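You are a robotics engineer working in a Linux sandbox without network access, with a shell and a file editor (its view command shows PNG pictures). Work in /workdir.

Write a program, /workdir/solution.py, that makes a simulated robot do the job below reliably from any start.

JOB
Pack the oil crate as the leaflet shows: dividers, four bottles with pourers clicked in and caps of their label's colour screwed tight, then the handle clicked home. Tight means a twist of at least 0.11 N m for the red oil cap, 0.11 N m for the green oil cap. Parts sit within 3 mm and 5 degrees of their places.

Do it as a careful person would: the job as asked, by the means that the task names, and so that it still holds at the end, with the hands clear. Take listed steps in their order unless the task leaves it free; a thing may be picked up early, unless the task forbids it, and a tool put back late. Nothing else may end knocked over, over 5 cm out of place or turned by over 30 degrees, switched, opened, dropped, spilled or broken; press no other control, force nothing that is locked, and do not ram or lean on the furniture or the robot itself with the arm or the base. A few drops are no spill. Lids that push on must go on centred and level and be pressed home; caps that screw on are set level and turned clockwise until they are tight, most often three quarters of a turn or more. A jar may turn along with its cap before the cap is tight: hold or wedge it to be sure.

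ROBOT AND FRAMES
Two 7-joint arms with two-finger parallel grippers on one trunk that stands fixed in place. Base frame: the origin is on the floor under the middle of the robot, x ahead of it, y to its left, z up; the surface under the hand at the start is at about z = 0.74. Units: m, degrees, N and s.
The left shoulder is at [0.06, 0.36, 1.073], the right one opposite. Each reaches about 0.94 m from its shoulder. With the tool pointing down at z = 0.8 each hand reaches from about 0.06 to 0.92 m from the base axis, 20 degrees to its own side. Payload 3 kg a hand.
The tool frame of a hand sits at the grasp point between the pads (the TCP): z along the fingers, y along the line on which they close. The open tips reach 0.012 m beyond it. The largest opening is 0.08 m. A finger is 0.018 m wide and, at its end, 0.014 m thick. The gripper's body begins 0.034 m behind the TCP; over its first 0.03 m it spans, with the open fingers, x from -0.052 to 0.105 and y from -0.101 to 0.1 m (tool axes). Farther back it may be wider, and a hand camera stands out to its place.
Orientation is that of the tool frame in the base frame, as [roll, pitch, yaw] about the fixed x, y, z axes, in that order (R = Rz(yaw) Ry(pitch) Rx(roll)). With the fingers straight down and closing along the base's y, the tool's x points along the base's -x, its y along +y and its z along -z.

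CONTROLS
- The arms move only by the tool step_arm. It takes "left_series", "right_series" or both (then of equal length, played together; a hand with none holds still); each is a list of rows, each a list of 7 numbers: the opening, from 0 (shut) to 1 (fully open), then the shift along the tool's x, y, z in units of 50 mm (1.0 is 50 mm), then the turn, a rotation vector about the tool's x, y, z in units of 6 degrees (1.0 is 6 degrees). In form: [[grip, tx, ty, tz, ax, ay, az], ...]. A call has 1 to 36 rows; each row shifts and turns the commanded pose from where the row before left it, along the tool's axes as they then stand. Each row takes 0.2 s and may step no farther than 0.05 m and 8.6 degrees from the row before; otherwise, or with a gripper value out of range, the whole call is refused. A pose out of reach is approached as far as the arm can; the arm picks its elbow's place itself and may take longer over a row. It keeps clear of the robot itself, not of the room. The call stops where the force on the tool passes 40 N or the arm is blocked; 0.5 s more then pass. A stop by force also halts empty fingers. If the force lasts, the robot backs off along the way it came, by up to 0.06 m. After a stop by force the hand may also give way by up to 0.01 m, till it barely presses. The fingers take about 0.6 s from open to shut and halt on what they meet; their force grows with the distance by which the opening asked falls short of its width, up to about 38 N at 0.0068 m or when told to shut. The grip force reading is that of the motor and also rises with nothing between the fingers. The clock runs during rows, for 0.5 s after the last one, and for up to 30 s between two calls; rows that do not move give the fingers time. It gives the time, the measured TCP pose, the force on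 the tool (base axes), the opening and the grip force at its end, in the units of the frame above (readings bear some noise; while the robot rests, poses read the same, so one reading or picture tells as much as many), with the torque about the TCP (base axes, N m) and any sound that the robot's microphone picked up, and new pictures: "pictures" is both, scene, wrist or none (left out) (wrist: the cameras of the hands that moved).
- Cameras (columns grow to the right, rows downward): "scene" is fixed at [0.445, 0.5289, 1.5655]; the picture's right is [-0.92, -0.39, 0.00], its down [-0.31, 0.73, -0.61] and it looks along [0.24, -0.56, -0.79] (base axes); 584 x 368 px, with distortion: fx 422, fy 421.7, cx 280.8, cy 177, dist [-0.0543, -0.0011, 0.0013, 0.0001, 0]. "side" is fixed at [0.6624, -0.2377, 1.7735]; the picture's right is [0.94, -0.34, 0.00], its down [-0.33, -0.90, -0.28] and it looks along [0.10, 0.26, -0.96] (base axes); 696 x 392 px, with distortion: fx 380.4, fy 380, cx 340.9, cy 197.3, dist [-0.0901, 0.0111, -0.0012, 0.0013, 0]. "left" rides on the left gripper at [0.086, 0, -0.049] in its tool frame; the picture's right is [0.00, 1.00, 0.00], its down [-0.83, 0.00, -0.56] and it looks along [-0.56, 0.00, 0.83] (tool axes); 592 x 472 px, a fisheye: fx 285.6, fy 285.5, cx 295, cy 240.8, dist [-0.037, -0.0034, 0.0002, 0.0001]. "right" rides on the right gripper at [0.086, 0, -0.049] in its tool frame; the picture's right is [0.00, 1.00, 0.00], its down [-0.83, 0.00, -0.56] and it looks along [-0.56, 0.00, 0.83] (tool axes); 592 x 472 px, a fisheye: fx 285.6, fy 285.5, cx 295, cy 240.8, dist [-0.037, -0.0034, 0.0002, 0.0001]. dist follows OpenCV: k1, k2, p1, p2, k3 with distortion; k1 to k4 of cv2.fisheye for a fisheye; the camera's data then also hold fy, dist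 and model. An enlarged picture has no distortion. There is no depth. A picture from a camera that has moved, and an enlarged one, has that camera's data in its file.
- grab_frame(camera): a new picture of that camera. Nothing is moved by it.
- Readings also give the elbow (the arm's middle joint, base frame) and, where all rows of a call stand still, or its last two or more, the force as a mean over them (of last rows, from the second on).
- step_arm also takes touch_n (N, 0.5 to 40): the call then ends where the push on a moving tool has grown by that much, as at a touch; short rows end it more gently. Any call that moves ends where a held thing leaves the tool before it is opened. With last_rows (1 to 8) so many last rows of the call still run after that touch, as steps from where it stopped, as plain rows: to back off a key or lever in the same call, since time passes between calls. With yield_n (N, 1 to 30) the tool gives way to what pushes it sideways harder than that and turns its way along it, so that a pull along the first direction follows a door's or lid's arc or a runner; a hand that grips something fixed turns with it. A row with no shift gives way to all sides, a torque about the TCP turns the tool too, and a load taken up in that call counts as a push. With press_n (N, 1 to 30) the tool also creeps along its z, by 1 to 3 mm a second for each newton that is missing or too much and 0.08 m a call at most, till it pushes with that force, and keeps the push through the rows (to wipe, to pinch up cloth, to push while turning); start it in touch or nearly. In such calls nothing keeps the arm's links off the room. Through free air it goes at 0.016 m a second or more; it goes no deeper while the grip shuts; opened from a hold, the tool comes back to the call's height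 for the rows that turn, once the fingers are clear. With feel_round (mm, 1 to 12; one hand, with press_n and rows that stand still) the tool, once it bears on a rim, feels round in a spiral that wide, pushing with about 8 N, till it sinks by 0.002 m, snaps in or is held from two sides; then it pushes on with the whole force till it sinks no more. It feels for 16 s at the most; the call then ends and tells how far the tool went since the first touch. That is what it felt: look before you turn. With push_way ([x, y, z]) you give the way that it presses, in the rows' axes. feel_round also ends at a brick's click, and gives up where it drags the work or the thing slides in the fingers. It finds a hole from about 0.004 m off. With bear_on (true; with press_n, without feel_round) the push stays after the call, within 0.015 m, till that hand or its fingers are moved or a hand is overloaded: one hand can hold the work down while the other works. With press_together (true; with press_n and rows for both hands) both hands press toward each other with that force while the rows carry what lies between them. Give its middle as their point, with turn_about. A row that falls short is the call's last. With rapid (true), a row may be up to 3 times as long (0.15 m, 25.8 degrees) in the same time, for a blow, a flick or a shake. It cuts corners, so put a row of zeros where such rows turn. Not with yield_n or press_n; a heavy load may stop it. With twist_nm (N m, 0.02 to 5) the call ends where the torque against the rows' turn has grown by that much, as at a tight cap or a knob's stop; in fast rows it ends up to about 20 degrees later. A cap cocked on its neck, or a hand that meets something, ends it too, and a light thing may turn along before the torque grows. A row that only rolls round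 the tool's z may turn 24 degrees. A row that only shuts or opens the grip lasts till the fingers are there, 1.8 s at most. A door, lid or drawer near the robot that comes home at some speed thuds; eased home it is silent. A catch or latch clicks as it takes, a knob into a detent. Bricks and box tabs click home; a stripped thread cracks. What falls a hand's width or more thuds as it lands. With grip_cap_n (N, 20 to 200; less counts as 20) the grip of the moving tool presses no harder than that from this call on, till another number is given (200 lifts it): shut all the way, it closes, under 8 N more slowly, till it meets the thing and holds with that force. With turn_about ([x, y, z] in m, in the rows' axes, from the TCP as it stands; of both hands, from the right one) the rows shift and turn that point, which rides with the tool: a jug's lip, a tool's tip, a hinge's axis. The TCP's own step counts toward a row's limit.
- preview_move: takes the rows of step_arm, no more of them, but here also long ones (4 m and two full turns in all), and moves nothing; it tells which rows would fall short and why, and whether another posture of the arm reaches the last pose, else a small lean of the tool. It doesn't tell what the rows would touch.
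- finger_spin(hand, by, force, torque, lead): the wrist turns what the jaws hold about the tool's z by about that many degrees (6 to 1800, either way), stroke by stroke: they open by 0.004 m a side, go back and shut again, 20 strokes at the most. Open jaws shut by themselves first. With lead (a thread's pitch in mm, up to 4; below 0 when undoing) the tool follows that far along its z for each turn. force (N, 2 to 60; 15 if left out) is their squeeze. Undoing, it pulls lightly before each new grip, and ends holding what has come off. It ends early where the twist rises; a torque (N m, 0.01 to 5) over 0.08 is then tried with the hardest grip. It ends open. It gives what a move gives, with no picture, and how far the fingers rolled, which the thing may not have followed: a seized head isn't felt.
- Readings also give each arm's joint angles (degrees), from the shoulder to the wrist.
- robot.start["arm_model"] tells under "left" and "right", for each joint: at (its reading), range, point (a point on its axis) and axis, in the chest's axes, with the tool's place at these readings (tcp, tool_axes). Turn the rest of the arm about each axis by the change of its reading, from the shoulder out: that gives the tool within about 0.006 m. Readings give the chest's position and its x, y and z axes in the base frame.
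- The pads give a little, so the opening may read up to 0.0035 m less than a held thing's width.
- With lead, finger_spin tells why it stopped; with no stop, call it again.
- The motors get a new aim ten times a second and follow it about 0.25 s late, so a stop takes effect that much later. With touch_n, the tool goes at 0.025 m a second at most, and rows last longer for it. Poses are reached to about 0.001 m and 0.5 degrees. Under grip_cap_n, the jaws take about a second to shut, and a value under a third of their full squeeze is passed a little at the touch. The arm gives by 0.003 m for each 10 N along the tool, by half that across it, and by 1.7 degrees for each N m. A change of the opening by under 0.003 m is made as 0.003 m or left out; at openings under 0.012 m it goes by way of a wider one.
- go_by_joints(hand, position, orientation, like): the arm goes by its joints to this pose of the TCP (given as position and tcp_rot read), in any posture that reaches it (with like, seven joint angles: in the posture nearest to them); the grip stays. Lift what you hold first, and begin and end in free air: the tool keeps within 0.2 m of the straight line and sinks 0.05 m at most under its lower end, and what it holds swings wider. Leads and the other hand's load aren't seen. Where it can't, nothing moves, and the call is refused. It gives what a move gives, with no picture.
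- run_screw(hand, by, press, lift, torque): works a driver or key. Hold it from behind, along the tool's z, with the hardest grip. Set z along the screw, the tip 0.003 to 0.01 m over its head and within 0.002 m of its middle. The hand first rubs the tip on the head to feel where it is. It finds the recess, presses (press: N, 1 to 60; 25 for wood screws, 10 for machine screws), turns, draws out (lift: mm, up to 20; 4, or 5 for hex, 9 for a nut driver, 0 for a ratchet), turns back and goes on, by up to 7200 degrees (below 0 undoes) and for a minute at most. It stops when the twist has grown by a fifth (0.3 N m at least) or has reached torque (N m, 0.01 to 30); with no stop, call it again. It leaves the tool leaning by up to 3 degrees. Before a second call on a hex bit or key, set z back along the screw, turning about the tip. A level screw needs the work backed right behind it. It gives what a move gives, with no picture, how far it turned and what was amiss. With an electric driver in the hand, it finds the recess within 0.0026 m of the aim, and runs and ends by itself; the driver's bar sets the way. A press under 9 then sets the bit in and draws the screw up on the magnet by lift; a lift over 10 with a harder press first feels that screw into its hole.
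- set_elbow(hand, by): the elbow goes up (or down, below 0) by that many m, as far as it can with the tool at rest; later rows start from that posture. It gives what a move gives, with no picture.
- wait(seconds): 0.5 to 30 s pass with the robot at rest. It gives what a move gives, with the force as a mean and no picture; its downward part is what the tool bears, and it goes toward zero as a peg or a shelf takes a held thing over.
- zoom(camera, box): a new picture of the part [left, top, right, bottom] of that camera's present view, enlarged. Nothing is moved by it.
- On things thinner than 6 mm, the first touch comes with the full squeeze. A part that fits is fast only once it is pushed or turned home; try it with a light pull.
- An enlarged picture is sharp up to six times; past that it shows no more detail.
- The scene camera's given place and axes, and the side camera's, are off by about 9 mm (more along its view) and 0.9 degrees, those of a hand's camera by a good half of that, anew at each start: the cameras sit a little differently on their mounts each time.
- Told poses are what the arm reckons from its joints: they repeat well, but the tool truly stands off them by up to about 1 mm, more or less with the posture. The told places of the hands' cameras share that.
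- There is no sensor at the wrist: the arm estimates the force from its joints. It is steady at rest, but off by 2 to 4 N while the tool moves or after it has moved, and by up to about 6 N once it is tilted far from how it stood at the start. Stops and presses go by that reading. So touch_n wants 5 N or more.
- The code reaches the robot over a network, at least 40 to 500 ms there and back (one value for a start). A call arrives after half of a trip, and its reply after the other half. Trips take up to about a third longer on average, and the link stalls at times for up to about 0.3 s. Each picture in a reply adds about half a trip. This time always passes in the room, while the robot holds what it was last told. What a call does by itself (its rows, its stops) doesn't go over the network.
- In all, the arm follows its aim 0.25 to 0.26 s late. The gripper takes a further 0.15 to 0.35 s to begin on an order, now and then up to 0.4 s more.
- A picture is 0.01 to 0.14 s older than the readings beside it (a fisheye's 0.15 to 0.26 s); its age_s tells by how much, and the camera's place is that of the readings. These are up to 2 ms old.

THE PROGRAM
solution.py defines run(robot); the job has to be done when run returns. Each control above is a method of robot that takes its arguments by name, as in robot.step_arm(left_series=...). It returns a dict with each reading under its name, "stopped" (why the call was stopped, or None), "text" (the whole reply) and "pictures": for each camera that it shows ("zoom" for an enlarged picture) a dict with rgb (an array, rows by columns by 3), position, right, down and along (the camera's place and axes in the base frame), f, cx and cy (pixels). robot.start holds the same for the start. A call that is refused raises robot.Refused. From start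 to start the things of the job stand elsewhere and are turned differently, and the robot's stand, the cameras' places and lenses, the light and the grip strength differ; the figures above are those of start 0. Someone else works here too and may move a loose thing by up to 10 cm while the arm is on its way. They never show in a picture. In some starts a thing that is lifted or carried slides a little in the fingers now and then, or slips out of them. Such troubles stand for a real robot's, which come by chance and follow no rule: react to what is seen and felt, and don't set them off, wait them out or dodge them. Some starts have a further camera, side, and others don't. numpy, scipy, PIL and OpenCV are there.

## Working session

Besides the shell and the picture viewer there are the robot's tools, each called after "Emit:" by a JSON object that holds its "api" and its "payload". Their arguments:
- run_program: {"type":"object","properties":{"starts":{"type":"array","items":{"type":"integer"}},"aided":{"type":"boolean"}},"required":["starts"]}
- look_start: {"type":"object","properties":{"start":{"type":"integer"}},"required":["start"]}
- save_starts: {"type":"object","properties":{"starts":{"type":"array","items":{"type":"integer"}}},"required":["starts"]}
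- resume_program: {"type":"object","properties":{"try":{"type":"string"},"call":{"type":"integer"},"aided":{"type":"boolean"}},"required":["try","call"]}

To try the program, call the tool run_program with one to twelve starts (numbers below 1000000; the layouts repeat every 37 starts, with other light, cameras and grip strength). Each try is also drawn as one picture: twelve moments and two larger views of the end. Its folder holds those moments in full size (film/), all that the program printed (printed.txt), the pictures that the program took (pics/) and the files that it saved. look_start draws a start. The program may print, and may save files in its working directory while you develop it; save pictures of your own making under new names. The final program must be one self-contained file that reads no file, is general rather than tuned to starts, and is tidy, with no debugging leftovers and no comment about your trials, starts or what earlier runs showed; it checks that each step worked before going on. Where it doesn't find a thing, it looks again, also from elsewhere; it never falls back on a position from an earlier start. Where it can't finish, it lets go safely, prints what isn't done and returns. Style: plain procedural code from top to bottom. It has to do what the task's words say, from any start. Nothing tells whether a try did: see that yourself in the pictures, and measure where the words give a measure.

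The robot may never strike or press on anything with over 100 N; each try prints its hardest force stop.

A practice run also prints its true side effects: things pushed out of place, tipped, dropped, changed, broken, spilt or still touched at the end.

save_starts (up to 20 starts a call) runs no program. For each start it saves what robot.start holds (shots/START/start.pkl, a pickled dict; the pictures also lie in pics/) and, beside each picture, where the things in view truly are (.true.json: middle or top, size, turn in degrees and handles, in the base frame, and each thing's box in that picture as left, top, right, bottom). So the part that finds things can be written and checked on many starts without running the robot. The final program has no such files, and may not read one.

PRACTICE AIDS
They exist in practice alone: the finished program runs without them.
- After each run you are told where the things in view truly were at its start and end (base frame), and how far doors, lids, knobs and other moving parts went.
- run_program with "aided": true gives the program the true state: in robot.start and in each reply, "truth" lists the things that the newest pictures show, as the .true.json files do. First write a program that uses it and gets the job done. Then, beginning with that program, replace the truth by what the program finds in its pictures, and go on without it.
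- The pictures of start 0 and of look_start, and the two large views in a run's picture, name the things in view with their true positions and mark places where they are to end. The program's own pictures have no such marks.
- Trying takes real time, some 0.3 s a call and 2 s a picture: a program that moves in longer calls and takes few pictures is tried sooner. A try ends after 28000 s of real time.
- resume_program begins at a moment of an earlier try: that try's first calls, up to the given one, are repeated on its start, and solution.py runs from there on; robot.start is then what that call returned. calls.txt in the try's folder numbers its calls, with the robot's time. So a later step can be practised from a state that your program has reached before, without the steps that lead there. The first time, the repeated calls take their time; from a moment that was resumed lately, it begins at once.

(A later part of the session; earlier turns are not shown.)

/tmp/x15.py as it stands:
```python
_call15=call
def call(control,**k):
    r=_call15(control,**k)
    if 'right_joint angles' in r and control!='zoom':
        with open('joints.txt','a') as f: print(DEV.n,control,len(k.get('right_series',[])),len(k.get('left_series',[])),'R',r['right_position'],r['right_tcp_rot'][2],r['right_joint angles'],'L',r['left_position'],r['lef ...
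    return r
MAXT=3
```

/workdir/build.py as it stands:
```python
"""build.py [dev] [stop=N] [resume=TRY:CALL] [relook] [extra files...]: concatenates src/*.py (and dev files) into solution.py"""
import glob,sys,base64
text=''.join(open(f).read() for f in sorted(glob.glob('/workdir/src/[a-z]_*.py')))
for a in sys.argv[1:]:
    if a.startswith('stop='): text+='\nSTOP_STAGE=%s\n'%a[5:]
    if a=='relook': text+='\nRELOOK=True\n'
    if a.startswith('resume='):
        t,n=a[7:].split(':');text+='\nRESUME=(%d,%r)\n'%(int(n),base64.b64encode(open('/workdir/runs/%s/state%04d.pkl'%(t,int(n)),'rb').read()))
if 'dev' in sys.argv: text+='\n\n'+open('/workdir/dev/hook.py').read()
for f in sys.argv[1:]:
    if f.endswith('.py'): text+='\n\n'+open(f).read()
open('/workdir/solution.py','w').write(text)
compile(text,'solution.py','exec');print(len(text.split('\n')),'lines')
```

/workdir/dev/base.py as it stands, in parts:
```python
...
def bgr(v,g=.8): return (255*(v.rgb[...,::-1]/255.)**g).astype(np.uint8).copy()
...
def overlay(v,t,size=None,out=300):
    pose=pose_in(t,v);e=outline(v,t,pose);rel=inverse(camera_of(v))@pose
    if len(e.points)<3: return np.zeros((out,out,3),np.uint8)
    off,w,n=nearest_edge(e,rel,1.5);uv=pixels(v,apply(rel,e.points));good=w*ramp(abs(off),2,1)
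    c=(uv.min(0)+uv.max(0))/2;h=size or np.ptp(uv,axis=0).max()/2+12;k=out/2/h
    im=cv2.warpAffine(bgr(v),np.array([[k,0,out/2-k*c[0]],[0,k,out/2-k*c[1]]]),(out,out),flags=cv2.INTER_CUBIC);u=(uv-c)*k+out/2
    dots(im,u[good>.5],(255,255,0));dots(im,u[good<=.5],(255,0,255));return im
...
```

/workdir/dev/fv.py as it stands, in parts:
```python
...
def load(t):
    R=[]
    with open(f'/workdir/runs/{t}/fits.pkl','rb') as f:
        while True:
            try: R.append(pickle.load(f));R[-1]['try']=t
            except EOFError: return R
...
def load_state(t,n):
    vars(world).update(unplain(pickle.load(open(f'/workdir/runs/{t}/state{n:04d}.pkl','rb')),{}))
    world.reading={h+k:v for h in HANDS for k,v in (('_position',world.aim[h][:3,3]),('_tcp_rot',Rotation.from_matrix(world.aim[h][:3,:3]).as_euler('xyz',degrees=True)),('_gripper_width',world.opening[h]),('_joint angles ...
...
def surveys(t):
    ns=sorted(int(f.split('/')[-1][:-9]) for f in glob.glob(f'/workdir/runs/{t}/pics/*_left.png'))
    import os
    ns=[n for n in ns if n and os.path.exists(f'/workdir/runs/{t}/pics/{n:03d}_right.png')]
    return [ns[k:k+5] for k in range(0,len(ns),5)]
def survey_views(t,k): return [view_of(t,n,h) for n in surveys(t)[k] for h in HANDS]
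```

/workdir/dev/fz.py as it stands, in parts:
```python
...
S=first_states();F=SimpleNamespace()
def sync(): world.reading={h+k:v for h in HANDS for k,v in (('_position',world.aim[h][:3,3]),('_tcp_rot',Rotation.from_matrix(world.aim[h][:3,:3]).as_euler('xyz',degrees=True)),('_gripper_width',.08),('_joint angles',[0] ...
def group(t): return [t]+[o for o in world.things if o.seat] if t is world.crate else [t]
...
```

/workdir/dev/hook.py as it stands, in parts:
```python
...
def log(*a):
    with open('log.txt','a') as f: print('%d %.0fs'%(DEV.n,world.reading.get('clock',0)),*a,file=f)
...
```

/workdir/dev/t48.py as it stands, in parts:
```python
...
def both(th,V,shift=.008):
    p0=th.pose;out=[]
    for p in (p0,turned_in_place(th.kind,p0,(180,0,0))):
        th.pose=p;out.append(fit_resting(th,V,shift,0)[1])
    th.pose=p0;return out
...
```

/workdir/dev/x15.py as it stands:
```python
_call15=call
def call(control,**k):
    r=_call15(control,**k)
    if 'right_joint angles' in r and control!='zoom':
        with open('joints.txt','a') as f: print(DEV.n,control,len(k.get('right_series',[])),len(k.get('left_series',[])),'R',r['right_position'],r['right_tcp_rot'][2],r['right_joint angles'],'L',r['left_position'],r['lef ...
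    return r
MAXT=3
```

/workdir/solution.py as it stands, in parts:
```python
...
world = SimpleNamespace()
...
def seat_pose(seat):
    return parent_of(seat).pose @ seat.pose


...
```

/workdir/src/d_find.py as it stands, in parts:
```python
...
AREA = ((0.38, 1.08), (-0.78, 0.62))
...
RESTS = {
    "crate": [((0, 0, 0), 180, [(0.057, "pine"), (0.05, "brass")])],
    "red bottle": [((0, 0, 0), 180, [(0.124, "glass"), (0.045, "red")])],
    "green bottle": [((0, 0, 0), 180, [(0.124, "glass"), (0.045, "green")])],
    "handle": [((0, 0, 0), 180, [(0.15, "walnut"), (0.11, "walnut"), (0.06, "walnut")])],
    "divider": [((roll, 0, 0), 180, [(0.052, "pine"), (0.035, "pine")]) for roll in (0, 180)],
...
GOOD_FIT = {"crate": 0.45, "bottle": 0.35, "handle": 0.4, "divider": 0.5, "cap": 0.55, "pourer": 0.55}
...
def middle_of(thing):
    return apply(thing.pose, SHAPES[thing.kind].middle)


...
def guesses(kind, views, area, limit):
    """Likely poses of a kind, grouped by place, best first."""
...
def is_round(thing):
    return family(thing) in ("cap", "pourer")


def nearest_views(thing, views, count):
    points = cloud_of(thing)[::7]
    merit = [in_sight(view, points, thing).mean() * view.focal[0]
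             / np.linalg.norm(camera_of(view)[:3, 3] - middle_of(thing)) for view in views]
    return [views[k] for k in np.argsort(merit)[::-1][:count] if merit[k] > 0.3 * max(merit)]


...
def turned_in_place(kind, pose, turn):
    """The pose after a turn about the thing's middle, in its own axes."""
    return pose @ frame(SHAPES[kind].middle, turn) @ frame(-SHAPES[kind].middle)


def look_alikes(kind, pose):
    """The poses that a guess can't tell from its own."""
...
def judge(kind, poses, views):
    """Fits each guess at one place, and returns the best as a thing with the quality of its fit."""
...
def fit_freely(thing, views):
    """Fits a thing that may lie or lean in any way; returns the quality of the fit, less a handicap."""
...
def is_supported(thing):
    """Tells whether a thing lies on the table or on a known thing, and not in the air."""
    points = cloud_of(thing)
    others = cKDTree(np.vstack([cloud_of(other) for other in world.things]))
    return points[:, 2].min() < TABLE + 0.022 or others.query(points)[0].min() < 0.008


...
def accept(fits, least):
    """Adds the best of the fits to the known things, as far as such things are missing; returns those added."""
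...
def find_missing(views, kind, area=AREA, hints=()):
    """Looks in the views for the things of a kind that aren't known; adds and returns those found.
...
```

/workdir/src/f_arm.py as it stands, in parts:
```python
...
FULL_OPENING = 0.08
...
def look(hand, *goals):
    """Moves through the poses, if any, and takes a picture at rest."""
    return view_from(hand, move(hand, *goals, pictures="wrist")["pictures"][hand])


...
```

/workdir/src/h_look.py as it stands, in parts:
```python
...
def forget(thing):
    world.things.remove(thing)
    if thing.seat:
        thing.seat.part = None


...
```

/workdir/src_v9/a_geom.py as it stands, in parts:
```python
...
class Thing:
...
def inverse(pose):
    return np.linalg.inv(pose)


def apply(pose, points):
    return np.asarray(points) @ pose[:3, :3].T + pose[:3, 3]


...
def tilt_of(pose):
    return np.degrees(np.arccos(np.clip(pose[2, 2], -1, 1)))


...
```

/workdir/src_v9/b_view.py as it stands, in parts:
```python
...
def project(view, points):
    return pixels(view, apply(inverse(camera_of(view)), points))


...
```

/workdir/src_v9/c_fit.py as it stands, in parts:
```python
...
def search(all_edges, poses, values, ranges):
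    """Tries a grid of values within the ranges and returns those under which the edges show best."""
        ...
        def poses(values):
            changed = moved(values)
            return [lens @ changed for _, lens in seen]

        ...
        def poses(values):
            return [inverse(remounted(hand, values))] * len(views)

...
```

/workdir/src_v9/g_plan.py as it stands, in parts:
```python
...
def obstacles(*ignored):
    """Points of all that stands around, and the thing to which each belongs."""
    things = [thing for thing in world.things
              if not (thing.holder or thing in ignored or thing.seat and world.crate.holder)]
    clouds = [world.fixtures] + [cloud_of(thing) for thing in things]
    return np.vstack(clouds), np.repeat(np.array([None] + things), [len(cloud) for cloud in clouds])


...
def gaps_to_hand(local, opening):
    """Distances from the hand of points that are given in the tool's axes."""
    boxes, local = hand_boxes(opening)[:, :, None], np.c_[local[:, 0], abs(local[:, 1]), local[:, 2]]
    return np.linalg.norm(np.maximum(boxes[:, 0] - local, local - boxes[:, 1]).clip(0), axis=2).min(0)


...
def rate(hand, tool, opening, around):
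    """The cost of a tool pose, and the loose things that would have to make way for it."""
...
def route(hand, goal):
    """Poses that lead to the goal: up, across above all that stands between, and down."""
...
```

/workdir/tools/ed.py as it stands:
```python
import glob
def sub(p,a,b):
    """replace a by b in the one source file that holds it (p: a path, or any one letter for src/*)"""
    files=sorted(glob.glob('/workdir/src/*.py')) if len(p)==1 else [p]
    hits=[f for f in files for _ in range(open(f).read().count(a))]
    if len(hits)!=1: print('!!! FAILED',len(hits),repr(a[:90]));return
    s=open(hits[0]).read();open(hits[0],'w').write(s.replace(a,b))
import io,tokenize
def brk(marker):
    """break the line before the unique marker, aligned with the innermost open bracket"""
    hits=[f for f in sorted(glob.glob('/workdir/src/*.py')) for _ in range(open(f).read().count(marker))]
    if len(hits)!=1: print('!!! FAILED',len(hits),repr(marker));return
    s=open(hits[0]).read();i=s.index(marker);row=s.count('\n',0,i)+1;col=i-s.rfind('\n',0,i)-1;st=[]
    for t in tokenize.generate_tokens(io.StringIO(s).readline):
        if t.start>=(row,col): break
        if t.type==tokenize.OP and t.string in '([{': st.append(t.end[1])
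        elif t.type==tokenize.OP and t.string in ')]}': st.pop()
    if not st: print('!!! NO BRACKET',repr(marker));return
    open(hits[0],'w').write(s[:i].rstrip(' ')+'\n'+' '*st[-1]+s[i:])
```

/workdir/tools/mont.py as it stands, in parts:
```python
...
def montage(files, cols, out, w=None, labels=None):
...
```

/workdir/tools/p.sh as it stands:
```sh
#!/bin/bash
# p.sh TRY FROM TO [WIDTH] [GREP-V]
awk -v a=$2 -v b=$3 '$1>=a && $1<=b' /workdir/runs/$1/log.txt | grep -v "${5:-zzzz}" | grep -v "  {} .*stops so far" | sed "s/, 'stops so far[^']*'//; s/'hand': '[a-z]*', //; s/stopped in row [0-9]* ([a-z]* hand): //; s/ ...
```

Emit:
{"api": "resume_program", "payload": {"try": "066_start165", "call": 379, "aided": true}}

```text
start 165: the program ran to its end; ended at 1060 s after 58 calls; force stops 0; side effects: none; picture: runs/067_start165/film.png
truly, at the start (base frame, m): oil gift crate middle [0.735, -0.164, 0.773], turned -103.0 degrees; slotted divider middle [0.795, 0.085, 0.773], turned -90.0 degrees; slotted divider middle [0.84, 0.085, 0.773], turned -90.0 degrees; sesame oil bottle middle [0.746, 0.146, 0.809], turned -69.0 degrees; sesame oil bottle middle [0.72, -0.475, 0.809], turned -90.0 degrees; perilla oil bottle middle [0.743, 0.035, 0.809], turned -39.0 degrees; perilla oil bottle middle [0.752, -0.4, 0.809], turned -104.0 degrees; oil pourer middle [0.56, 0.222, 0.751], turned 28.0 degrees; red oil cap middle [0.658, 0.014, 0.76], turned -167.0 degrees; oil pourer middle [0.616, -0.444, 0.756], turned -152.0 degrees; red oil cap middle [0.633, -0.334, 0.76], turned 142.0 degrees; oil pourer middle [0.597, 0.043, 0.756], turned 63.0 degrees; green oil cap middle [0.659, 0.117, 0.76], turned 65.0 degrees; oil pourer middle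 [0.624, -0.206, 0.751], turned -75.0 degrees; green oil cap middle [0.657, -0.523, 0.76], turned 103.0 degrees; crate handle middle [0.83, -0.425, 0.825], turned -90.0 degrees
truly, at the end (base frame, m): oil gift crate middle [0.61, -0.124, 0.773], turned -105.0 degrees; sesame oil bottle middle [0.578, -0.142, 0.812], turned -105.0 degrees; sesame oil bottle middle [0.591, -0.091, 0.812], turned -105.0 degrees; perilla oil bottle middle [0.643, -0.105, 0.812], turned -105.0 degrees; perilla oil bottle middle [0.629, -0.157, 0.812], turned -105.0 degrees; red oil cap middle [0.591, -0.091, 0.879], turned -137.0 degrees; red oil cap middle [0.578, -0.142, 0.879], turned 85.0 degrees; green oil cap middle [0.643, -0.105, 0.879], turned 78.0 degrees; green oil cap middle [0.629, -0.157, 0.879], turned 133.0 degrees; crate handle middle [0.61, -0.124, 0.856], turned -105.0 degrees; handle tray middle [0.725, -0.425, 0.752], turned -90.0 degrees
The crate is packed.
VERDICT 17 []
```

```bash
cd /workdir; sed -n 12,24p runs/067_start165/joints.txt | sed 's/ L .*//' | cut -c1-130; python - <<'EOF'
import re
s=open('/workdir/dev/fz.py').read()
print(s[s.index('def sync'):][:420])
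EOF
python build.py dev resume=066_start165:379 relook dev/x15.py; sed -i 's/^RESUME=(379,/RESUME=(404,/' solution.py; cat >> solution.py <<'EOF'
_b16=begin
def begin(robot):
    _b16(robot)
    t=min([x for x in world.things if x.kind=='green cap' and not x.seat],key=lambda x:0);s=[s for s in world.seats if not s.done and s.kind=='green cap'][0]
    t.seat,s.part=s,t;t.pose=seat_pose(s)
EOF
```

```text
393 step_arm 14 0 R [0.6278, -0.1572, 0.8998] -60.3 [1.7, 23.1, 18.5, 115.7, -9.9, 42.4, -93.5]
394 step_arm 4 0 R [0.6281, -0.1572, 0.8995] -88.2 [6.1, 22.6, 14.0, 115.8, -7.5, 42.0, -67.2]
395 finger_spin 0 0 R [0.6266, -0.1583, 0.8954] 61.4 [61.1, 30.3, -43.8, 114.7, 29.5, 46.2, 118.8]
396 step_arm 1 0 R [0.6266, -0.1582, 0.8954] 61.4 [61.1, 30.3, -43.8, 114.7, 29.5, 46.2, 118.8]
397 step_arm 30 0 R [0.6272, -0.1567, 0.8951] -65.1 [23.7, 22.5, -4.1, 115.8, 2.4, 41.7, -96.8]
398 step_arm 1 0 R [0.6273, -0.1569, 0.8952] -65.2 [23.7, 22.5, -4.2, 115.8, 2.4, 41.7, -96.7]
399 step_arm 36 0 R [0.629, -0.1566, 0.8944] -163.9 [38.0, 23.9, -18.9, 115.6, 11.0, 41.6, -3.7]
400 step_arm 1 0 R [0.6288, -0.1567, 0.8945] -163.9 [38.0, 23.8, -18.9, 115.7, 10.9, 41.6, -3.5]
401 step_arm 13 0 R [0.6261, -0.1585, 0.883] -65.7 [19.5, 23.7, 0.1, 115.9, 0.5, 41.0, -95.2]
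402 step_arm 3 0 R [0.628, -0.1572, 0.8945] -65.2 [19.7, 22.7, -0.1, 115.5, -0.2, 42.0, -95.0]
403 step_arm 1 0 R [0.6281, -0.1571, 0.8944] -65.2 [19.7, 22.7, -0.1, 115.4, -0.2, 42.0, -94.9]
404 step_arm 36 0 R [0.6291, -0.1567, 0.8945] -92.4 [23.4, 23.1, -3.9, 114.9, 2.2, 42.6, -69.4]
405 step_arm 2 0 R [0.629, -0.1576, 0.8943] -89.4 [22.8, 22.9, -3.4, 115.2, 1.8, 42.2, -72.2]
def sync(): world.reading={h+k:v for h in HANDS for k,v in (('_position',world.aim[h][:3,3]),('_tcp_rot',Rotation.from_matrix(world.aim[h][:3,:3]).as_euler('xyz',degrees=True)),('_gripper_width',.08),('_joint angles',[0]*7))}
def group(t): return [t]+[o for o in world.things if o.seat] if t is world.crate else [t]
def is_free(t,pose,gap):
    c=apply(pose,SHAPES[t.kind].cloud);low=c[c[:,2]<c[:,2].min()+.012]
    if r
2556 lines
```

Emit:
{"api": "resume_program", "payload": {"try": "066_start165", "call": 404, "aided": true}}

```text
start 165: the program ran to its end; ended at 1113 s after 57 calls; force stops 0; side effects: none; picture: runs/068_start165/film.png
truly, at the start (base frame, m): oil gift crate middle [0.735, -0.164, 0.773], turned -103.0 degrees; slotted divider middle [0.795, 0.085, 0.773], turned -90.0 degrees; slotted divider middle [0.84, 0.085, 0.773], turned -90.0 degrees; sesame oil bottle middle [0.746, 0.146, 0.809], turned -69.0 degrees; sesame oil bottle middle [0.72, -0.475, 0.809], turned -90.0 degrees; perilla oil bottle middle [0.743, 0.035, 0.809], turned -39.0 degrees; perilla oil bottle middle [0.752, -0.4, 0.809], turned -104.0 degrees; oil pourer middle [0.56, 0.222, 0.751], turned 28.0 degrees; red oil cap middle [0.658, 0.014, 0.76], turned -167.0 degrees; oil pourer middle [0.616, -0.444, 0.756], turned -152.0 degrees; red oil cap middle [0.633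, -0.334, 0.76], turned 142.0 degrees; oil pourer middle [0.597, 0.043, 0.756], turned 63.0 degrees; green oil cap middle [0.659, 0.117, 0.76], turned 65.0 degrees; oil pourer middle [0.624, -0.206, 0.751], turned -75.0 degrees; green oil cap middle [0.657, -0.523, 0.76], turned 103.0 degrees; crate handle middle [0.83, -0.425, 0.825], turned -90.0 degrees
truly, at the end (base frame, m): oil gift crate middle [0.624, -0.12, 0.773], turned -127.0 degrees; slotted divider middle [0.624, -0.12, 0.776], turned -127.0 degrees; slotted divider middle [0.624, -0.12, 0.776], turned -37.0 degrees; sesame oil bottle middle [0.586, -0.124, 0.812], turned -127.0 degrees; sesame oil bottle middle [0.618, -0.083, 0.812], turned -127.0 degrees; perilla oil bottle middle [0.661, -0.115, 0.812], turned -127.0 degrees; perilla oil bottle middle [0.629, -0.157, 0.812], turned -126.0 degrees; red oil cap middle [0.618, -0.083, 0.879], turned -159.0 degrees; red oil cap middle [0.586, -0.124, 0.879], turned 63.0 degrees; green oil cap middle [0.661, -0.115, 0.879], turned 56.0 degrees; green oil cap middle [0.629, -0.157, 0.879], turned 111.0 degrees; crate handle middle [0.624, -0.12, 0.856], turned -127.0 degrees; handle tray middle [0.725, -0.425, 0.752], turned -90.0 degrees
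The crate is packed.
VERDICT 13 []
```

```bash
cd /workdir; ls runs/061_start157/pics | tail -4; python tools/sm.py 061 2500 | sed 's/.*FORCED/FORCED/' | cut -c1-620; cat dev/t54.py | head -30
```

```text
566_left.json
566_left.png
567_right.json
567_right.png
FORCED SLIP handle 1 row 6 | 401 'heard: thud'] | 401 TROUBLE the handle slipped out of the right hand | 415 TROUBLE the fingers didn't close well on the handle | 425 Jr | 429 TROUBLE the fingers didn't close well on the handle | 439 Jr | 443 TROUBLE the fingers didn't close well on the handle | 453 Jr | 458 TROUBLE the fingers didn't close well on the handle | 473 TROUBLE the fingers didn't close well on the handle | 483 Jr | 488 TROUBLE the fingers didn't close well on the handle | 498 Jr | 502 TROUBLE the fingers didn't close well on the handle | VERDICT 19 [] out1
FORCED SLIP handle 1 row 6 | 464 'heard: thud'] | 464 TROUBLE the handle slipped out of the right hand | 472 STOCK missing [] [('handle', [0.87, -0.498, 0.803], 88)] | 474 Jl | 476 INSPECT handle [0.911, -0.355, 0.761] q 0.50 err [-15.2 -1.5 3. ] yaw 0.1 tilt 95.4/96 | 477 TRUTH handle None off by [15. 1. -3.] tilt 96 | 480 PASS handle by right w 4.1 | 482 TROUBLE the handle slipped out of the right hand | 492 Jl | 496 TROUBLE the fingers didn't close well on the handle | 506 Jl | 511 TROUBLE the fingers didn't close well on the handle | 521 Jl | 526 TROUBLE the fingers didn't close well on the handle | 536 Jl | 
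FORCED SLIP handle 1 row 2 | 430 TROUBLE the handle slipped out of the right hand | 438 STOCK missing [] [('handle', [0.905, -0.602, 0.745], 90)] | 440 Jl | 442 TROUBLE the handle can't be made out | 449 STOCK missing [] [('handle', [0.885, -0.339, 0.834], 18)] | 451 Jl | 455 INSPECT handle [0.884, -0.339, 0.835] q 0.59 err [4.1 0.3 1. ] yaw -1.5 tilt 16.9/12 | 455 TROUBLE no way is found to pack a handle | 462 STOCK missing [] [('handle', [0.877, -0.339, 0.834], 17)] | 464 Jl | 468 INSPECT handle [0.879, -0.339, 0.835] q 0.58 err [2.8 0.2 1.9] yaw -0.9 tilt 11.9/9 | 474 TRUTH handle right off by [ -5. -53. 18.] 
FORCED SLIP handle 1 row 10 | 418 'heard: thud'] | 418 TROUBLE the handle slipped out of the right hand | 426 STOCK missing [] [('handle', [0.927, -0.46, 0.805], 90)] | 429 TROUBLE the handle can't be made out | 436 STOCK missing [] [('handle', [0.912, -0.544, 0.751], 92)] | 438 Jl | 439 TROUBLE the arm was stopped: stopped in row 32 (right hand): the force on the tool passed its limit at 40 N (t | 446 STOCK missing [] [('handle', [0.912, -0.543, 0.75], 92)] | 448 Jl | 449 TROUBLE the arm was stopped: stopped in row 33 (right hand): the force on the tool passed its limit at 40 N (t | 456 STOCK missing [] [('handl
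FORCED SLIP handle 1 row 8 | 352 'heard: thud'] | 352 TROUBLE the handle slipped out of the right hand | 362 Jl | VERDICT 16 [] out0
FORCED SLIP handle 1 row 10 | 356 'heard: thud'] | 356 TROUBLE the handle slipped out of the right hand | 364 STOCK missing [] [('handle', [0.864, -0.036, 0.806], 90)] | 367 INSPECT handle [0.865, -0.037, 0.806] q 0.81 err [ 0. -0.2 0.3] yaw -82.0 tilt 89.9/90 | 367 SLIDE handle None | 367 TROUBLE no way is found to pack a handle | 374 STOCK missing [] [('handle', [0.864, -0.036, 0.806], 90)] | 376 Jr | 377 TROUBLE the arm was stopped: stopped in row 12 (left hand): the force on the tool passed its limit at 40 N (th | 384 STOCK missing [] [('handle', [0.864, -0.037, 0.806], 90)] | 386 Jr | 389 INSPECT handle [0.8
FORCED SLIP handle 1 row 8 | 392 'heard: thud'] | 392 TROUBLE the handle slipped out of the right hand | 400 STOCK missing ['handle'] [] | 405 STOCK missing [] [('handle', [0.81, -0.494, 0.8], 89)] | 407 Jl | 409 TROUBLE the handle can't be made out | 416 STOCK missing ['handle'] [] | 421 STOCK missing [] [('handle', [0.779, -0.492, 0.801], 88)] | 423 Jl | 425 TROUBLE the handle can't be made out | 432 STOCK missing ['handle'] [] | 437 STOCK missing ['handle'] [] | 442 STOCK missing ['handle'] [] | 447 STOCK missing [] [('handle', [0.777, -0.498, 0.796], 88)] | 449 Jl | 451 TROUBLE the handle can't be made out | 
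FORCED SLIP handle 1 row 9 | 428 'heard: thud'] | 428 TROUBLE the handle slipped out of the right hand | 436 STOCK missing [] [('handle', [0.8, -0.167, 0.806], 90)] | 438 Jl | 440 INSPECT handle [0.799, -0.168, 0.806] q 0.69 err [-0.6 -0.3 0.3] yaw -45.5 tilt 90.2/90 | 440 SLIDE handle None | 440 TROUBLE no way is found to pack a handle | 447 STOCK missing [] [('handle', [0.799, -0.169, 0.806], 90)] | 449 Jl | 451 INSPECT handle [0.799, -0.168, 0.806] q 0.68 err [-0.5 -0.2 0.2] yaw -67.2 tilt 90.2/90 | 451 SLIDE handle None | 451 TROUBLE no way is found to pack a handle | 458 STOCK missing [] [('handle', [0.799, 
from fz import *
import collections
def ps(t):
    print(t.kind,middle_of(t),'top toward',bearing(t.pose[:3,2]).round())
    for h in HANDS:
        g=OTHER[h];c=collections.Counter()
        for k,p in enumerate(reachable(g,t,pinches(t))):
            ok=[(meeting_pose({g:p.hold,h:w.hold}) is not None,hands_clear(p,w,GRIP_PLAY[family(t)])) for w in holds(t) if w.cost<2]
            c[(g,round(float(angles_of(g,p.pick)[0]),-1),'cam to top' if p.hold[2,0]>0 else 'cam to foot',round(float(p.hold[2,2]),1),k<40,any(a for a,b in ok),any(b for a,b in ok),any(a and b for a,b in ok))]+=1
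        for x in c.items(): print('   ',x)
    raise Trouble('x')
base.plan_slide=ps
for seed in eval(sys.argv[2]): r=episode(sys.argv[1],seed)
```

```bash
cd /workdir; tools/p.sh 061_start162 364 378 420 | cut -c1-420; tools/p.sh 061_start160 436 440 420; python - <<'EOF'
import json,glob
seen=set()
for f in glob.glob('/workdir/shots/*/*.true.json')+glob.glob('/workdir/shots/*/pics/*.true.json'):
    d=json.load(open(f))
    for t in (d if isinstance(d,list) else d.get('things',[])):
        if t['name'] not in seen: seen.add(t['name']);print(t) if 'leaf' in t['name'] or 'basket' in t['name'] else 0
print(seen)
EOF
```

```text
364 936s STOCK missing [] [('handle', [0.864, -0.036, 0.806], 90)]
367 976s INSPECT handle [0.865, -0.037, 0.806] q 0.81 err [ 0. -0.2 0.3] yaw -82.0 tilt 89.9/90
367 976s STATE stage 5 cpu 113
367 976s SLIDE handle None
367 976s DRAG False [0. 0.] turn 0
367 976s TROUBLE no way is found to pack a handle
374 1010s STOCK missing [] [('handle', [0.864, -0.036, 0.806], 90)]
376 1021s r go_by_joints {'position': [0.45, -0.45, 1.08], 'orientation': [180, 0, 180], 'like': [0, -25, 0, 144, 0, 62, 0]} [0.4503, -0.4501, 1.0804] [179.9, -0.1, 180.0] F [1.5, 1.4, -0.9] w 0.0799 []
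377 1024s l {} [0.7712, 0.0093, 0.9063] [179.9, 0.1, 58.7] F [-0.1, 0.2, 3.4] w 0.0796 ['the force on the tool passed its limit at 40 N (the readings are from after the']
377 1024s TROUBLE the arm was stopped: the force on the tool passed its limit at 40 N (the readings are from after the stop); the commanded pose is now the measured one
436 1238s STOCK missing [] [('handle', [0.912, -0.544, 0.751], 92)]
438 1278s l go_by_joints {'position': [0.45, 0.45, 1.08], 'orientation': [180, 0, 180], 'like': [0, -25, 0, 144, 0, 62, 0]} [0.4503, 0.4504, 1.0797] [-180.0, 0.2, -179.9] F [-0.1, -2.1, -2.2] w 0.0799 []
439 1285s r {} [0.8369, -0.5287, 0.7863] [179.8, 0.1, 162.9] F [0.0, 0.9, 2.1] w 0.0799 ['the force on the tool passed its limit at 40 N (the readings are from after th']
439 1285s TROUBLE the arm was stopped: the force on the tool passed its limit at 40 N (the readings are from after the stop); the commanded pose is now the measured one
{'green oil cap', 'oil gift crate', 'red oil cap', 'oil pourer', 'crate handle', 'slotted divider', 'perilla oil bottle', 'sesame oil bottle'}
```

View /workdir/runs/061_start162/film.png

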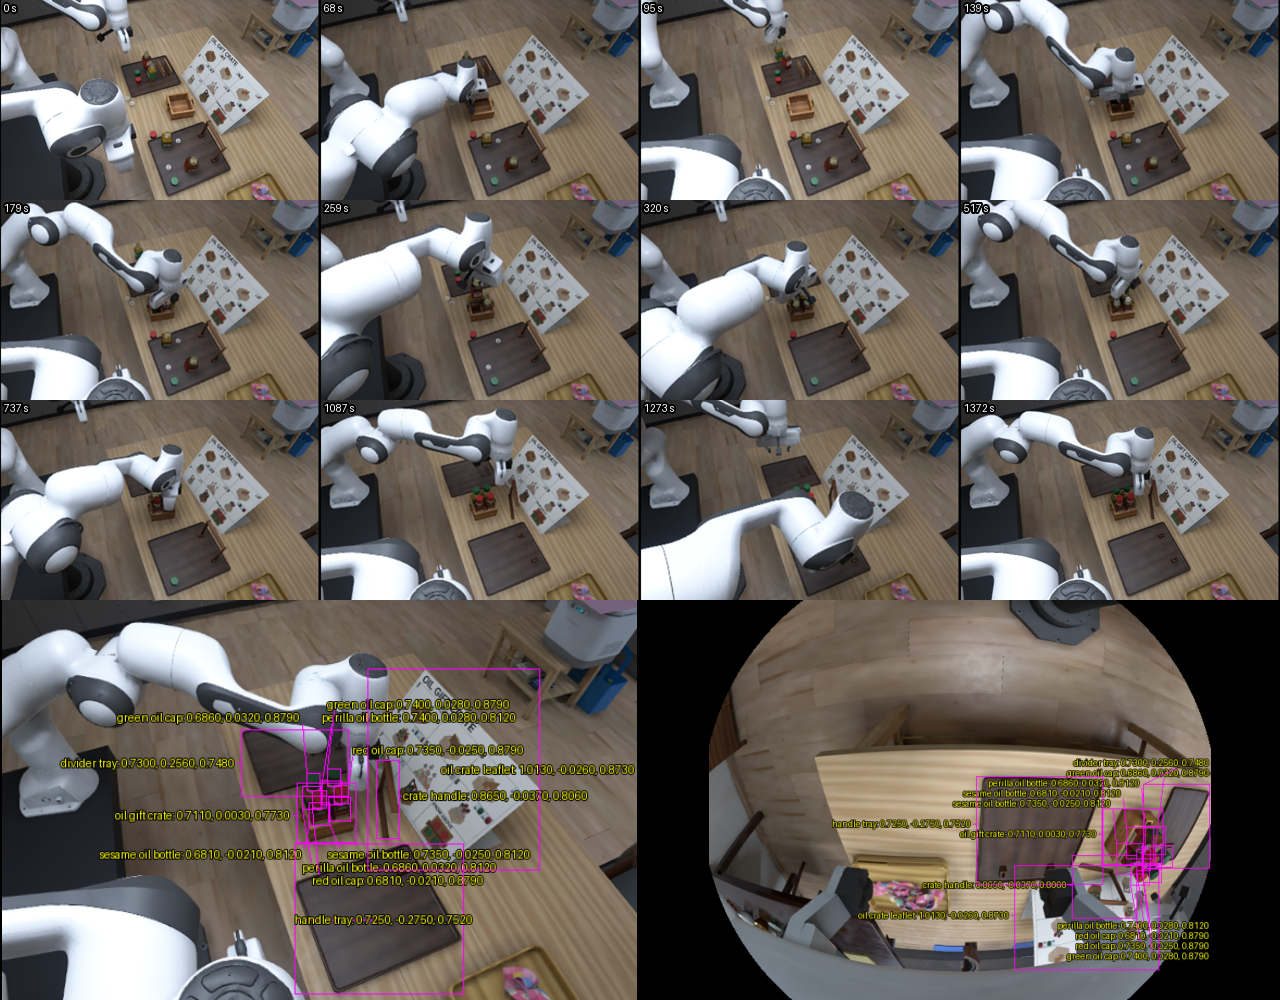

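```bash
cd /workdir/dev; export OMP_NUM_THREADS=1; cat > t56.py <<'EOF'
from fv import *
import re
if len(sys.argv)>2: exec(open(sys.argv[2]).read())
ims=[];lab=[]
for s in eval(sys.argv[1]):
    t=s if isinstance(s,str) else '061_start%d'%s
    L=open(f'/workdir/runs/{t}/log.txt').read()
    n=int(re.search(r'(\d+) \d+s FORCED',L).group(1))
    st=max(k for k in [int(f[-8:-4]) for f in glob.glob(f'/workdir/runs/{t}/state*')] if k<=n)
    ks=[k for k,x in enumerate(surveys(t)) if x[0]>n and len(x)==5]
    truth=[(r['n'],x) for r in load(t) if r['n']>n for x in r['truth'] if x['name']=='crate handle']
    for k in ks[:2]:
        load_state(t,st);forget([x for x in world.things if x.kind=='handle'][0])
        vs=survey_views(t,k);t0=time.process_time()
        Q=[]
        import base
        _acc=base.accept
        def acc(fits,least):
            Q[:]=fits if len(fits)>1 else Q+list(fits);return _acc(fits,least)
        base.accept=acc;f=find_missing(vs,'handle');base.accept=_acc
        tr=[x for m,x in truth if m>=surveys(t)[k][0]][:1]
        print(t[-3:],k,'%.0fs'%(time.process_time()-t0),'true',[(x['centre'],x['tilt']) for x in tr],'found',[(middle_of(x).round(3).tolist(),round(tilt_of(x.pose))) for x in f],[(round(float(q),2),round(tilt_of(x.pose)),middle_of(x)[:2].round(2).tolist()) for x,q in sorted([y for y in Q if y[0]],key=lambda y:-y[1])[:3]],flush=True)
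        if f: ims+=[overlay(v,f[0],None,220) for v in (nearest_views(f[0],vs,2)*2)[:2]];lab+=[t[-3:]]*2
montage(ims,8,'/workdir/view/a%s.png'%(sys.argv[3] if sys.argv[3:] else ''),None,lab)
EOF
cat > /tmp/c1.py <<'EOF'
RESTS['handle'][:]=[((0,0,0),180,[(0.15,'walnut'),(0.11,'walnut'),(0.06,'walnut')]),((180,0,0),180,[(0.15,'walnut'),(0.1,'walnut'),(0.01,'walnut')]),((0,90,0),360,[(0.129,'walnut'),(0.08,'walnut'),(0.003,'walnut')]),((90,0,0),360,[(0.009,'walnut')])]
EOF
(timeout 550 python t56.py "[157,158,159,160]" /tmp/c1.py 1 > /tmp/o1 2>&1 &  timeout 550 python t56.py "[161,162,163,164]" /tmp/c1.py 2 > /tmp/o2 2>&1; wait); cat /tmp/o1 /tmp/o2
```

```text
157 3 8s true [([0.867, 0.062, 0.82], 180)] found [([0.868, 0.062, 0.82], 180)] [(0.72, 180, [0.87, 0.06]), (0.72, 180, [0.87, 0.06])]
157 4 10s true [([0.867, 0.062, 0.82], 180)] found [([0.867, 0.062, 0.819], 180)] [(0.72, 180, [0.87, 0.06]), (0.72, 180, [0.87, 0.06])]
158 2 26s true [([0.854, -0.307, 0.825], 180)] found [([0.935, -0.483, 0.753], 99)] [(0.45, 99, [0.94, -0.48]), (0.43, 98, [0.91, -0.35]), (0.4, 81, [0.94, -0.48])]
158 3 10s true [([0.854, -0.307, 0.825], 180)] found [([0.855, -0.307, 0.824], 180)] [(0.67, 180, [0.85, -0.31]), (0.67, 180, [0.85, -0.31])]
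159 2 28s true [] found [([0.906, -0.602, 0.746], 90)] [(0.46, 90, [0.91, -0.6]), (0.41, 98, [0.89, -0.6]), (0.35, 123, [0.4, -0.65])]
159 3 28s true [] found [([0.882, -0.339, 0.825], 17)] [(0.55, 17, [0.88, -0.34]), (0.5, 165, [0.88, -0.34]), (0.48, 90, [0.91, -0.6])]
160 2 11s true [([0.704, -0.209, 0.758], 90)] found [([0.704, -0.21, 0.756], 90)] [(0.62, 90, [0.7, -0.21]), (0.62, 90, [0.7, -0.21])]
160 3 9s true [([0.704, -0.209, 0.758], 90)] found [([0.704, -0.21, 0.756], 90)] [(0.63, 90, [0.7, -0.21]), (0.63, 90, [0.7, -0.21])]
161 1 8s true [] found [([0.71, -0.274, 0.825], 0)] [(0.66, 0, [0.71, -0.27]), (0.66, 0, [0.71, -0.27])]
162 1 12s true [] found [([0.864, -0.036, 0.806], 90)] [(0.79, 90, [0.86, -0.04]), (0.79, 90, [0.86, -0.04])]
162 2 12s true [] found [([0.864, -0.036, 0.805], 90)] [(0.78, 90, [0.86, -0.04]), (0.78, 90, [0.86, -0.04])]
163 2 9s true [([0.693, -0.144, 0.806], 90)] found [([0.692, -0.144, 0.806], 90)] [(0.72, 90, [0.69, -0.14]), (0.72, 90, [0.69, -0.14])]
163 3 9s true [([0.693, -0.144, 0.806], 90)] found [([0.692, -0.144, 0.804], 90)] [(0.64, 90, [0.69, -0.14]), (0.64, 90, [0.69, -0.14])]
164 3 8s true [] found [([0.799, -0.168, 0.806], 90)] [(0.71, 90, [0.8, -0.17]), (0.71, 90, [0.8, -0.17])]
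164 4 11s true [] found [([0.799, -0.168, 0.805], 90)] [(0.74, 90, [0.8, -0.17]), (0.74, 90, [0.8, -0.17])]
```

```bash
cd /workdir; PYTHONPATH=tools python - <<'EOF'
from ed import sub
sub('d','''    "handle": [((0, 0, 0), 180, [(0.15, "walnut"), (0.11, "walnut"), (0.06, "walnut")])],
''','''    "handle": [((0, 0, 0), 180, [(0.15, "walnut"), (0.11, "walnut"), (0.06, "walnut")]),
               ((180, 0, 0), 180, [(0.15, "walnut"), (0.1, "walnut"), (0.01, "walnut")]),
               ((0, 90, 0), 360, [(0.129, "walnut"), (0.08, "walnut"), (0.003, "walnut")]),
               ((90, 0, 0), 360, [(0.009, "walnut")])],
''')
sub('d','''GOOD_FIT = {"crate": 0.45, "bottle": 0.35, "handle": 0.4,''','''GOOD_FIT = {"crate": 0.45, "bottle": 0.35, "handle": 0.5,''')
sub('d','''("cap", "pourer"))
    return [pose] +''','''("cap", "pourer", "handle"))
    return [pose] +''')
sub('d','''def fallen_fits(views, kind, area):
    """Things of a kind that lie or lean in any way, each with the quality of its fit."""
''','''def fallen_fits(views, kind, area, hints):
    """Things of a kind that lie or lean in any way, or about as hinted, each with the quality of its fit."""
''')
sub('d','''    for pose, _ in sorted(bred, key=lambda both: -both[1])[:3]:
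        for alike in look_alikes(kind, pose) if "bottle" in kind else (pose, turned_in_place(kind, pose, (180, 0, 0))):
            thing = Thing(kind, alike)
            yield thing, fit_freely(thing, nearest_views(thing, views, 5)) * is_supported(thing)
''','''    poses = list(hints)
    for pose in best_of(bred, 3):
        poses += look_alikes(kind, pose) if "bottle" in kind else [pose, turned_in_place(kind, pose, (180, 0, 0))]
    for pose in poses:
        thing = Thing(kind, pose)
        yield thing, fit_freely(thing, nearest_views(thing, views, 5)) * is_supported(thing)
''')
sub('d','''def fallen_fits(''','''def best_of(rated, count):
    return [item for item, _ in sorted(rated, key=lambda both: -both[1])[:count]]


def fallen_fits(''')
sub('d','''        fits += fallen_fits(views, kind, area)
''','''        near_misses = [(thing.pose, quality) for thing, quality in fits if thing and thing not in world.things]
        fits += fallen_fits(views, kind, area, best_of(near_misses, 3))
''')
sub('h','''        if is_round(thing):
            found = find_missing(views, thing.kind, area)
        else:
            views += earlier_views
            same = Thing(thing.kind, thing.pose)
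            fits = [(same, fit_freely(same, nearest_views(same, views, 5))), *fallen_fits(views, thing.kind, area)]
            found = accept(fits, GOOD_FIT)
''','''        if is_round(thing):
            found = find_missing(views, thing.kind, area)
        else:
            found = accept(fallen_fits([*views, *earlier_views], thing.kind, area, [thing.pose]), GOOD_FIT)
''')
sub('h','''    ratings = [rate(hand, pose, FULL_OPENING, obstacles()) for pose in poses]
    pose = next((pose for pose, (cost, blockers) in zip(poses, ratings) if cost < 2 and not blockers), poses[-1])
    return look(hand, *route(hand, pose))
''','''    points = obstacles()[0]
    clear = (pose for pose in poses if gaps_to_hand(apply(inverse(pose), points), FULL_OPENING).min() > 0.02)
    return look(hand, *route(hand, next(clear, poses[-1])))
''')
EOF
cd dev; export OMP_NUM_THREADS=1; echo > /tmp/c0.py; sed -i 's/_acc=base.accept$/_acc=base.accept/' t56.py; (timeout 550 python t56.py "[158]" /tmp/c0.py 1 > /tmp/o1 2>&1 &  timeout 550 python t56.py "[159]" /tmp/c0.py 2 > /tmp/o2 2>&1; wait); cat /tmp/o1 /tmp/o2
```

```text
158 2 29s true [([0.854, -0.307, 0.825], 180)] found [] [(0.45, 99, [0.94, -0.48]), (0.43, 98, [0.91, -0.35]), (0.4, 81, [0.94, -0.48])]
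158 3 14s true [([0.854, -0.307, 0.825], 180)] found [([0.855, -0.307, 0.824], 180)] [(0.68, 180, [0.85, -0.31]), (0.68, 180, [0.85, -0.31])]
159 2 36s true [] found [] [(0.46, 90, [0.91, -0.6]), (0.42, 90, [0.91, -0.6]), (0.41, 98, [0.89, -0.6])]
159 3 40s true [] found [([0.882, -0.339, 0.825], 17)] [(0.55, 17, [0.88, -0.34]), (0.5, 165, [0.88, -0.34]), (0.48, 90, [0.91, -0.6])]
```

```bash
cd /workdir/dev; export OMP_NUM_THREADS=1; cat > t57.py <<'EOF'
from fv import *
import re
ims=[]
for s,k,p in ((158,2,(.926,-.354,.758)),(159,2,(.885,-.339,.83))):
    t='061_start%d'%s
    L=open(f'/workdir/runs/{t}/log.txt').read()
    n=int(re.search(r'(\d+) \d+s FORCED',L).group(1))
    st=max(k for k in [int(f[-8:-4]) for f in glob.glob(f'/workdir/runs/{t}/state*')] if k<=n)
    load_state(t,st);forget([x for x in world.things if x.kind=='handle'][0]);vs=survey_views(t,k)
    for poses in guesses('handle',vs,AREA,9):
        x,q=judge('handle',[a for p_ in poses for a in look_alikes('handle',p_)],vs)
        print(s,len(poses),x and (middle_of(x).round(3),round(tilt_of(x.pose)),round(float(q),2),round(float(fit_freely(x,nearest_views(x,vs,5))),2),round(tilt_of(x.pose))))
    for v in [v for v in vs if v.hand=='right'][:4]:
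        c=project(v,np.array([p]))[0];im=cv2.getRectSubPix(bgr(v,.7),(240,240),tuple(map(float,c)));ims.append(cv2.resize(im,(330,330)))
cv2.imwrite('/workdir/view/a.png',np.vstack([np.hstack(ims[:4]),np.hstack(ims[4:])]))
EOF
timeout 500 python t57.py
```

```text
158 1 (array([ 0.852, -0.602,  0.748]), 90, 0.37, 0.35, 94)
158 1 (array([ 0.885, -0.457,  0.754]), 90, 0.24, 0.16, 86)
158 2 (array([ 0.92 , -0.602,  0.748]), 90, 0.34, 0.27, 91)
158 1 (array([ 0.856, -0.457,  0.754]), 90, 0.17, 0.13, 91)
158 1 None
158 3 (array([ 0.83 , -0.599,  0.749]), 90, 0.26, 0.28, 89)
158 1 (array([ 0.914, -0.353,  0.75 ]), 90, 0.25, 0.24, 92)
158 1 None
158 1 (array([0.681, 0.09 , 0.748]), 90, 0.13, 0.07, 90)
159 1 (array([ 0.906, -0.602,  0.746]), 90, 0.46, 0.42, 90)
159 2 (array([ 0.921, -0.484,  0.82 ]), 0, 0.3, 0.3, 8)
159 3 (array([ 0.861, -0.474,  0.806]), 90, 0.28, 0.22, 91)
159 3 (array([ 0.943, -0.356,  0.806]), 90, 0.34, 0.24, 89)
159 1 None
159 4 (array([ 0.848, -0.602,  0.803]), 90, 0.29, 0.25, 93)
159 4 (array([ 0.861, -0.474,  0.806]), 90, 0.28, 0.22, 91)
159 1 (array([0.676, 0.092, 0.749]), 90, 0.12, 0.06, 99)
159 4 (array([ 0.908, -0.529,  0.82 ]), 180, 0.3, 0.25, 178)
```

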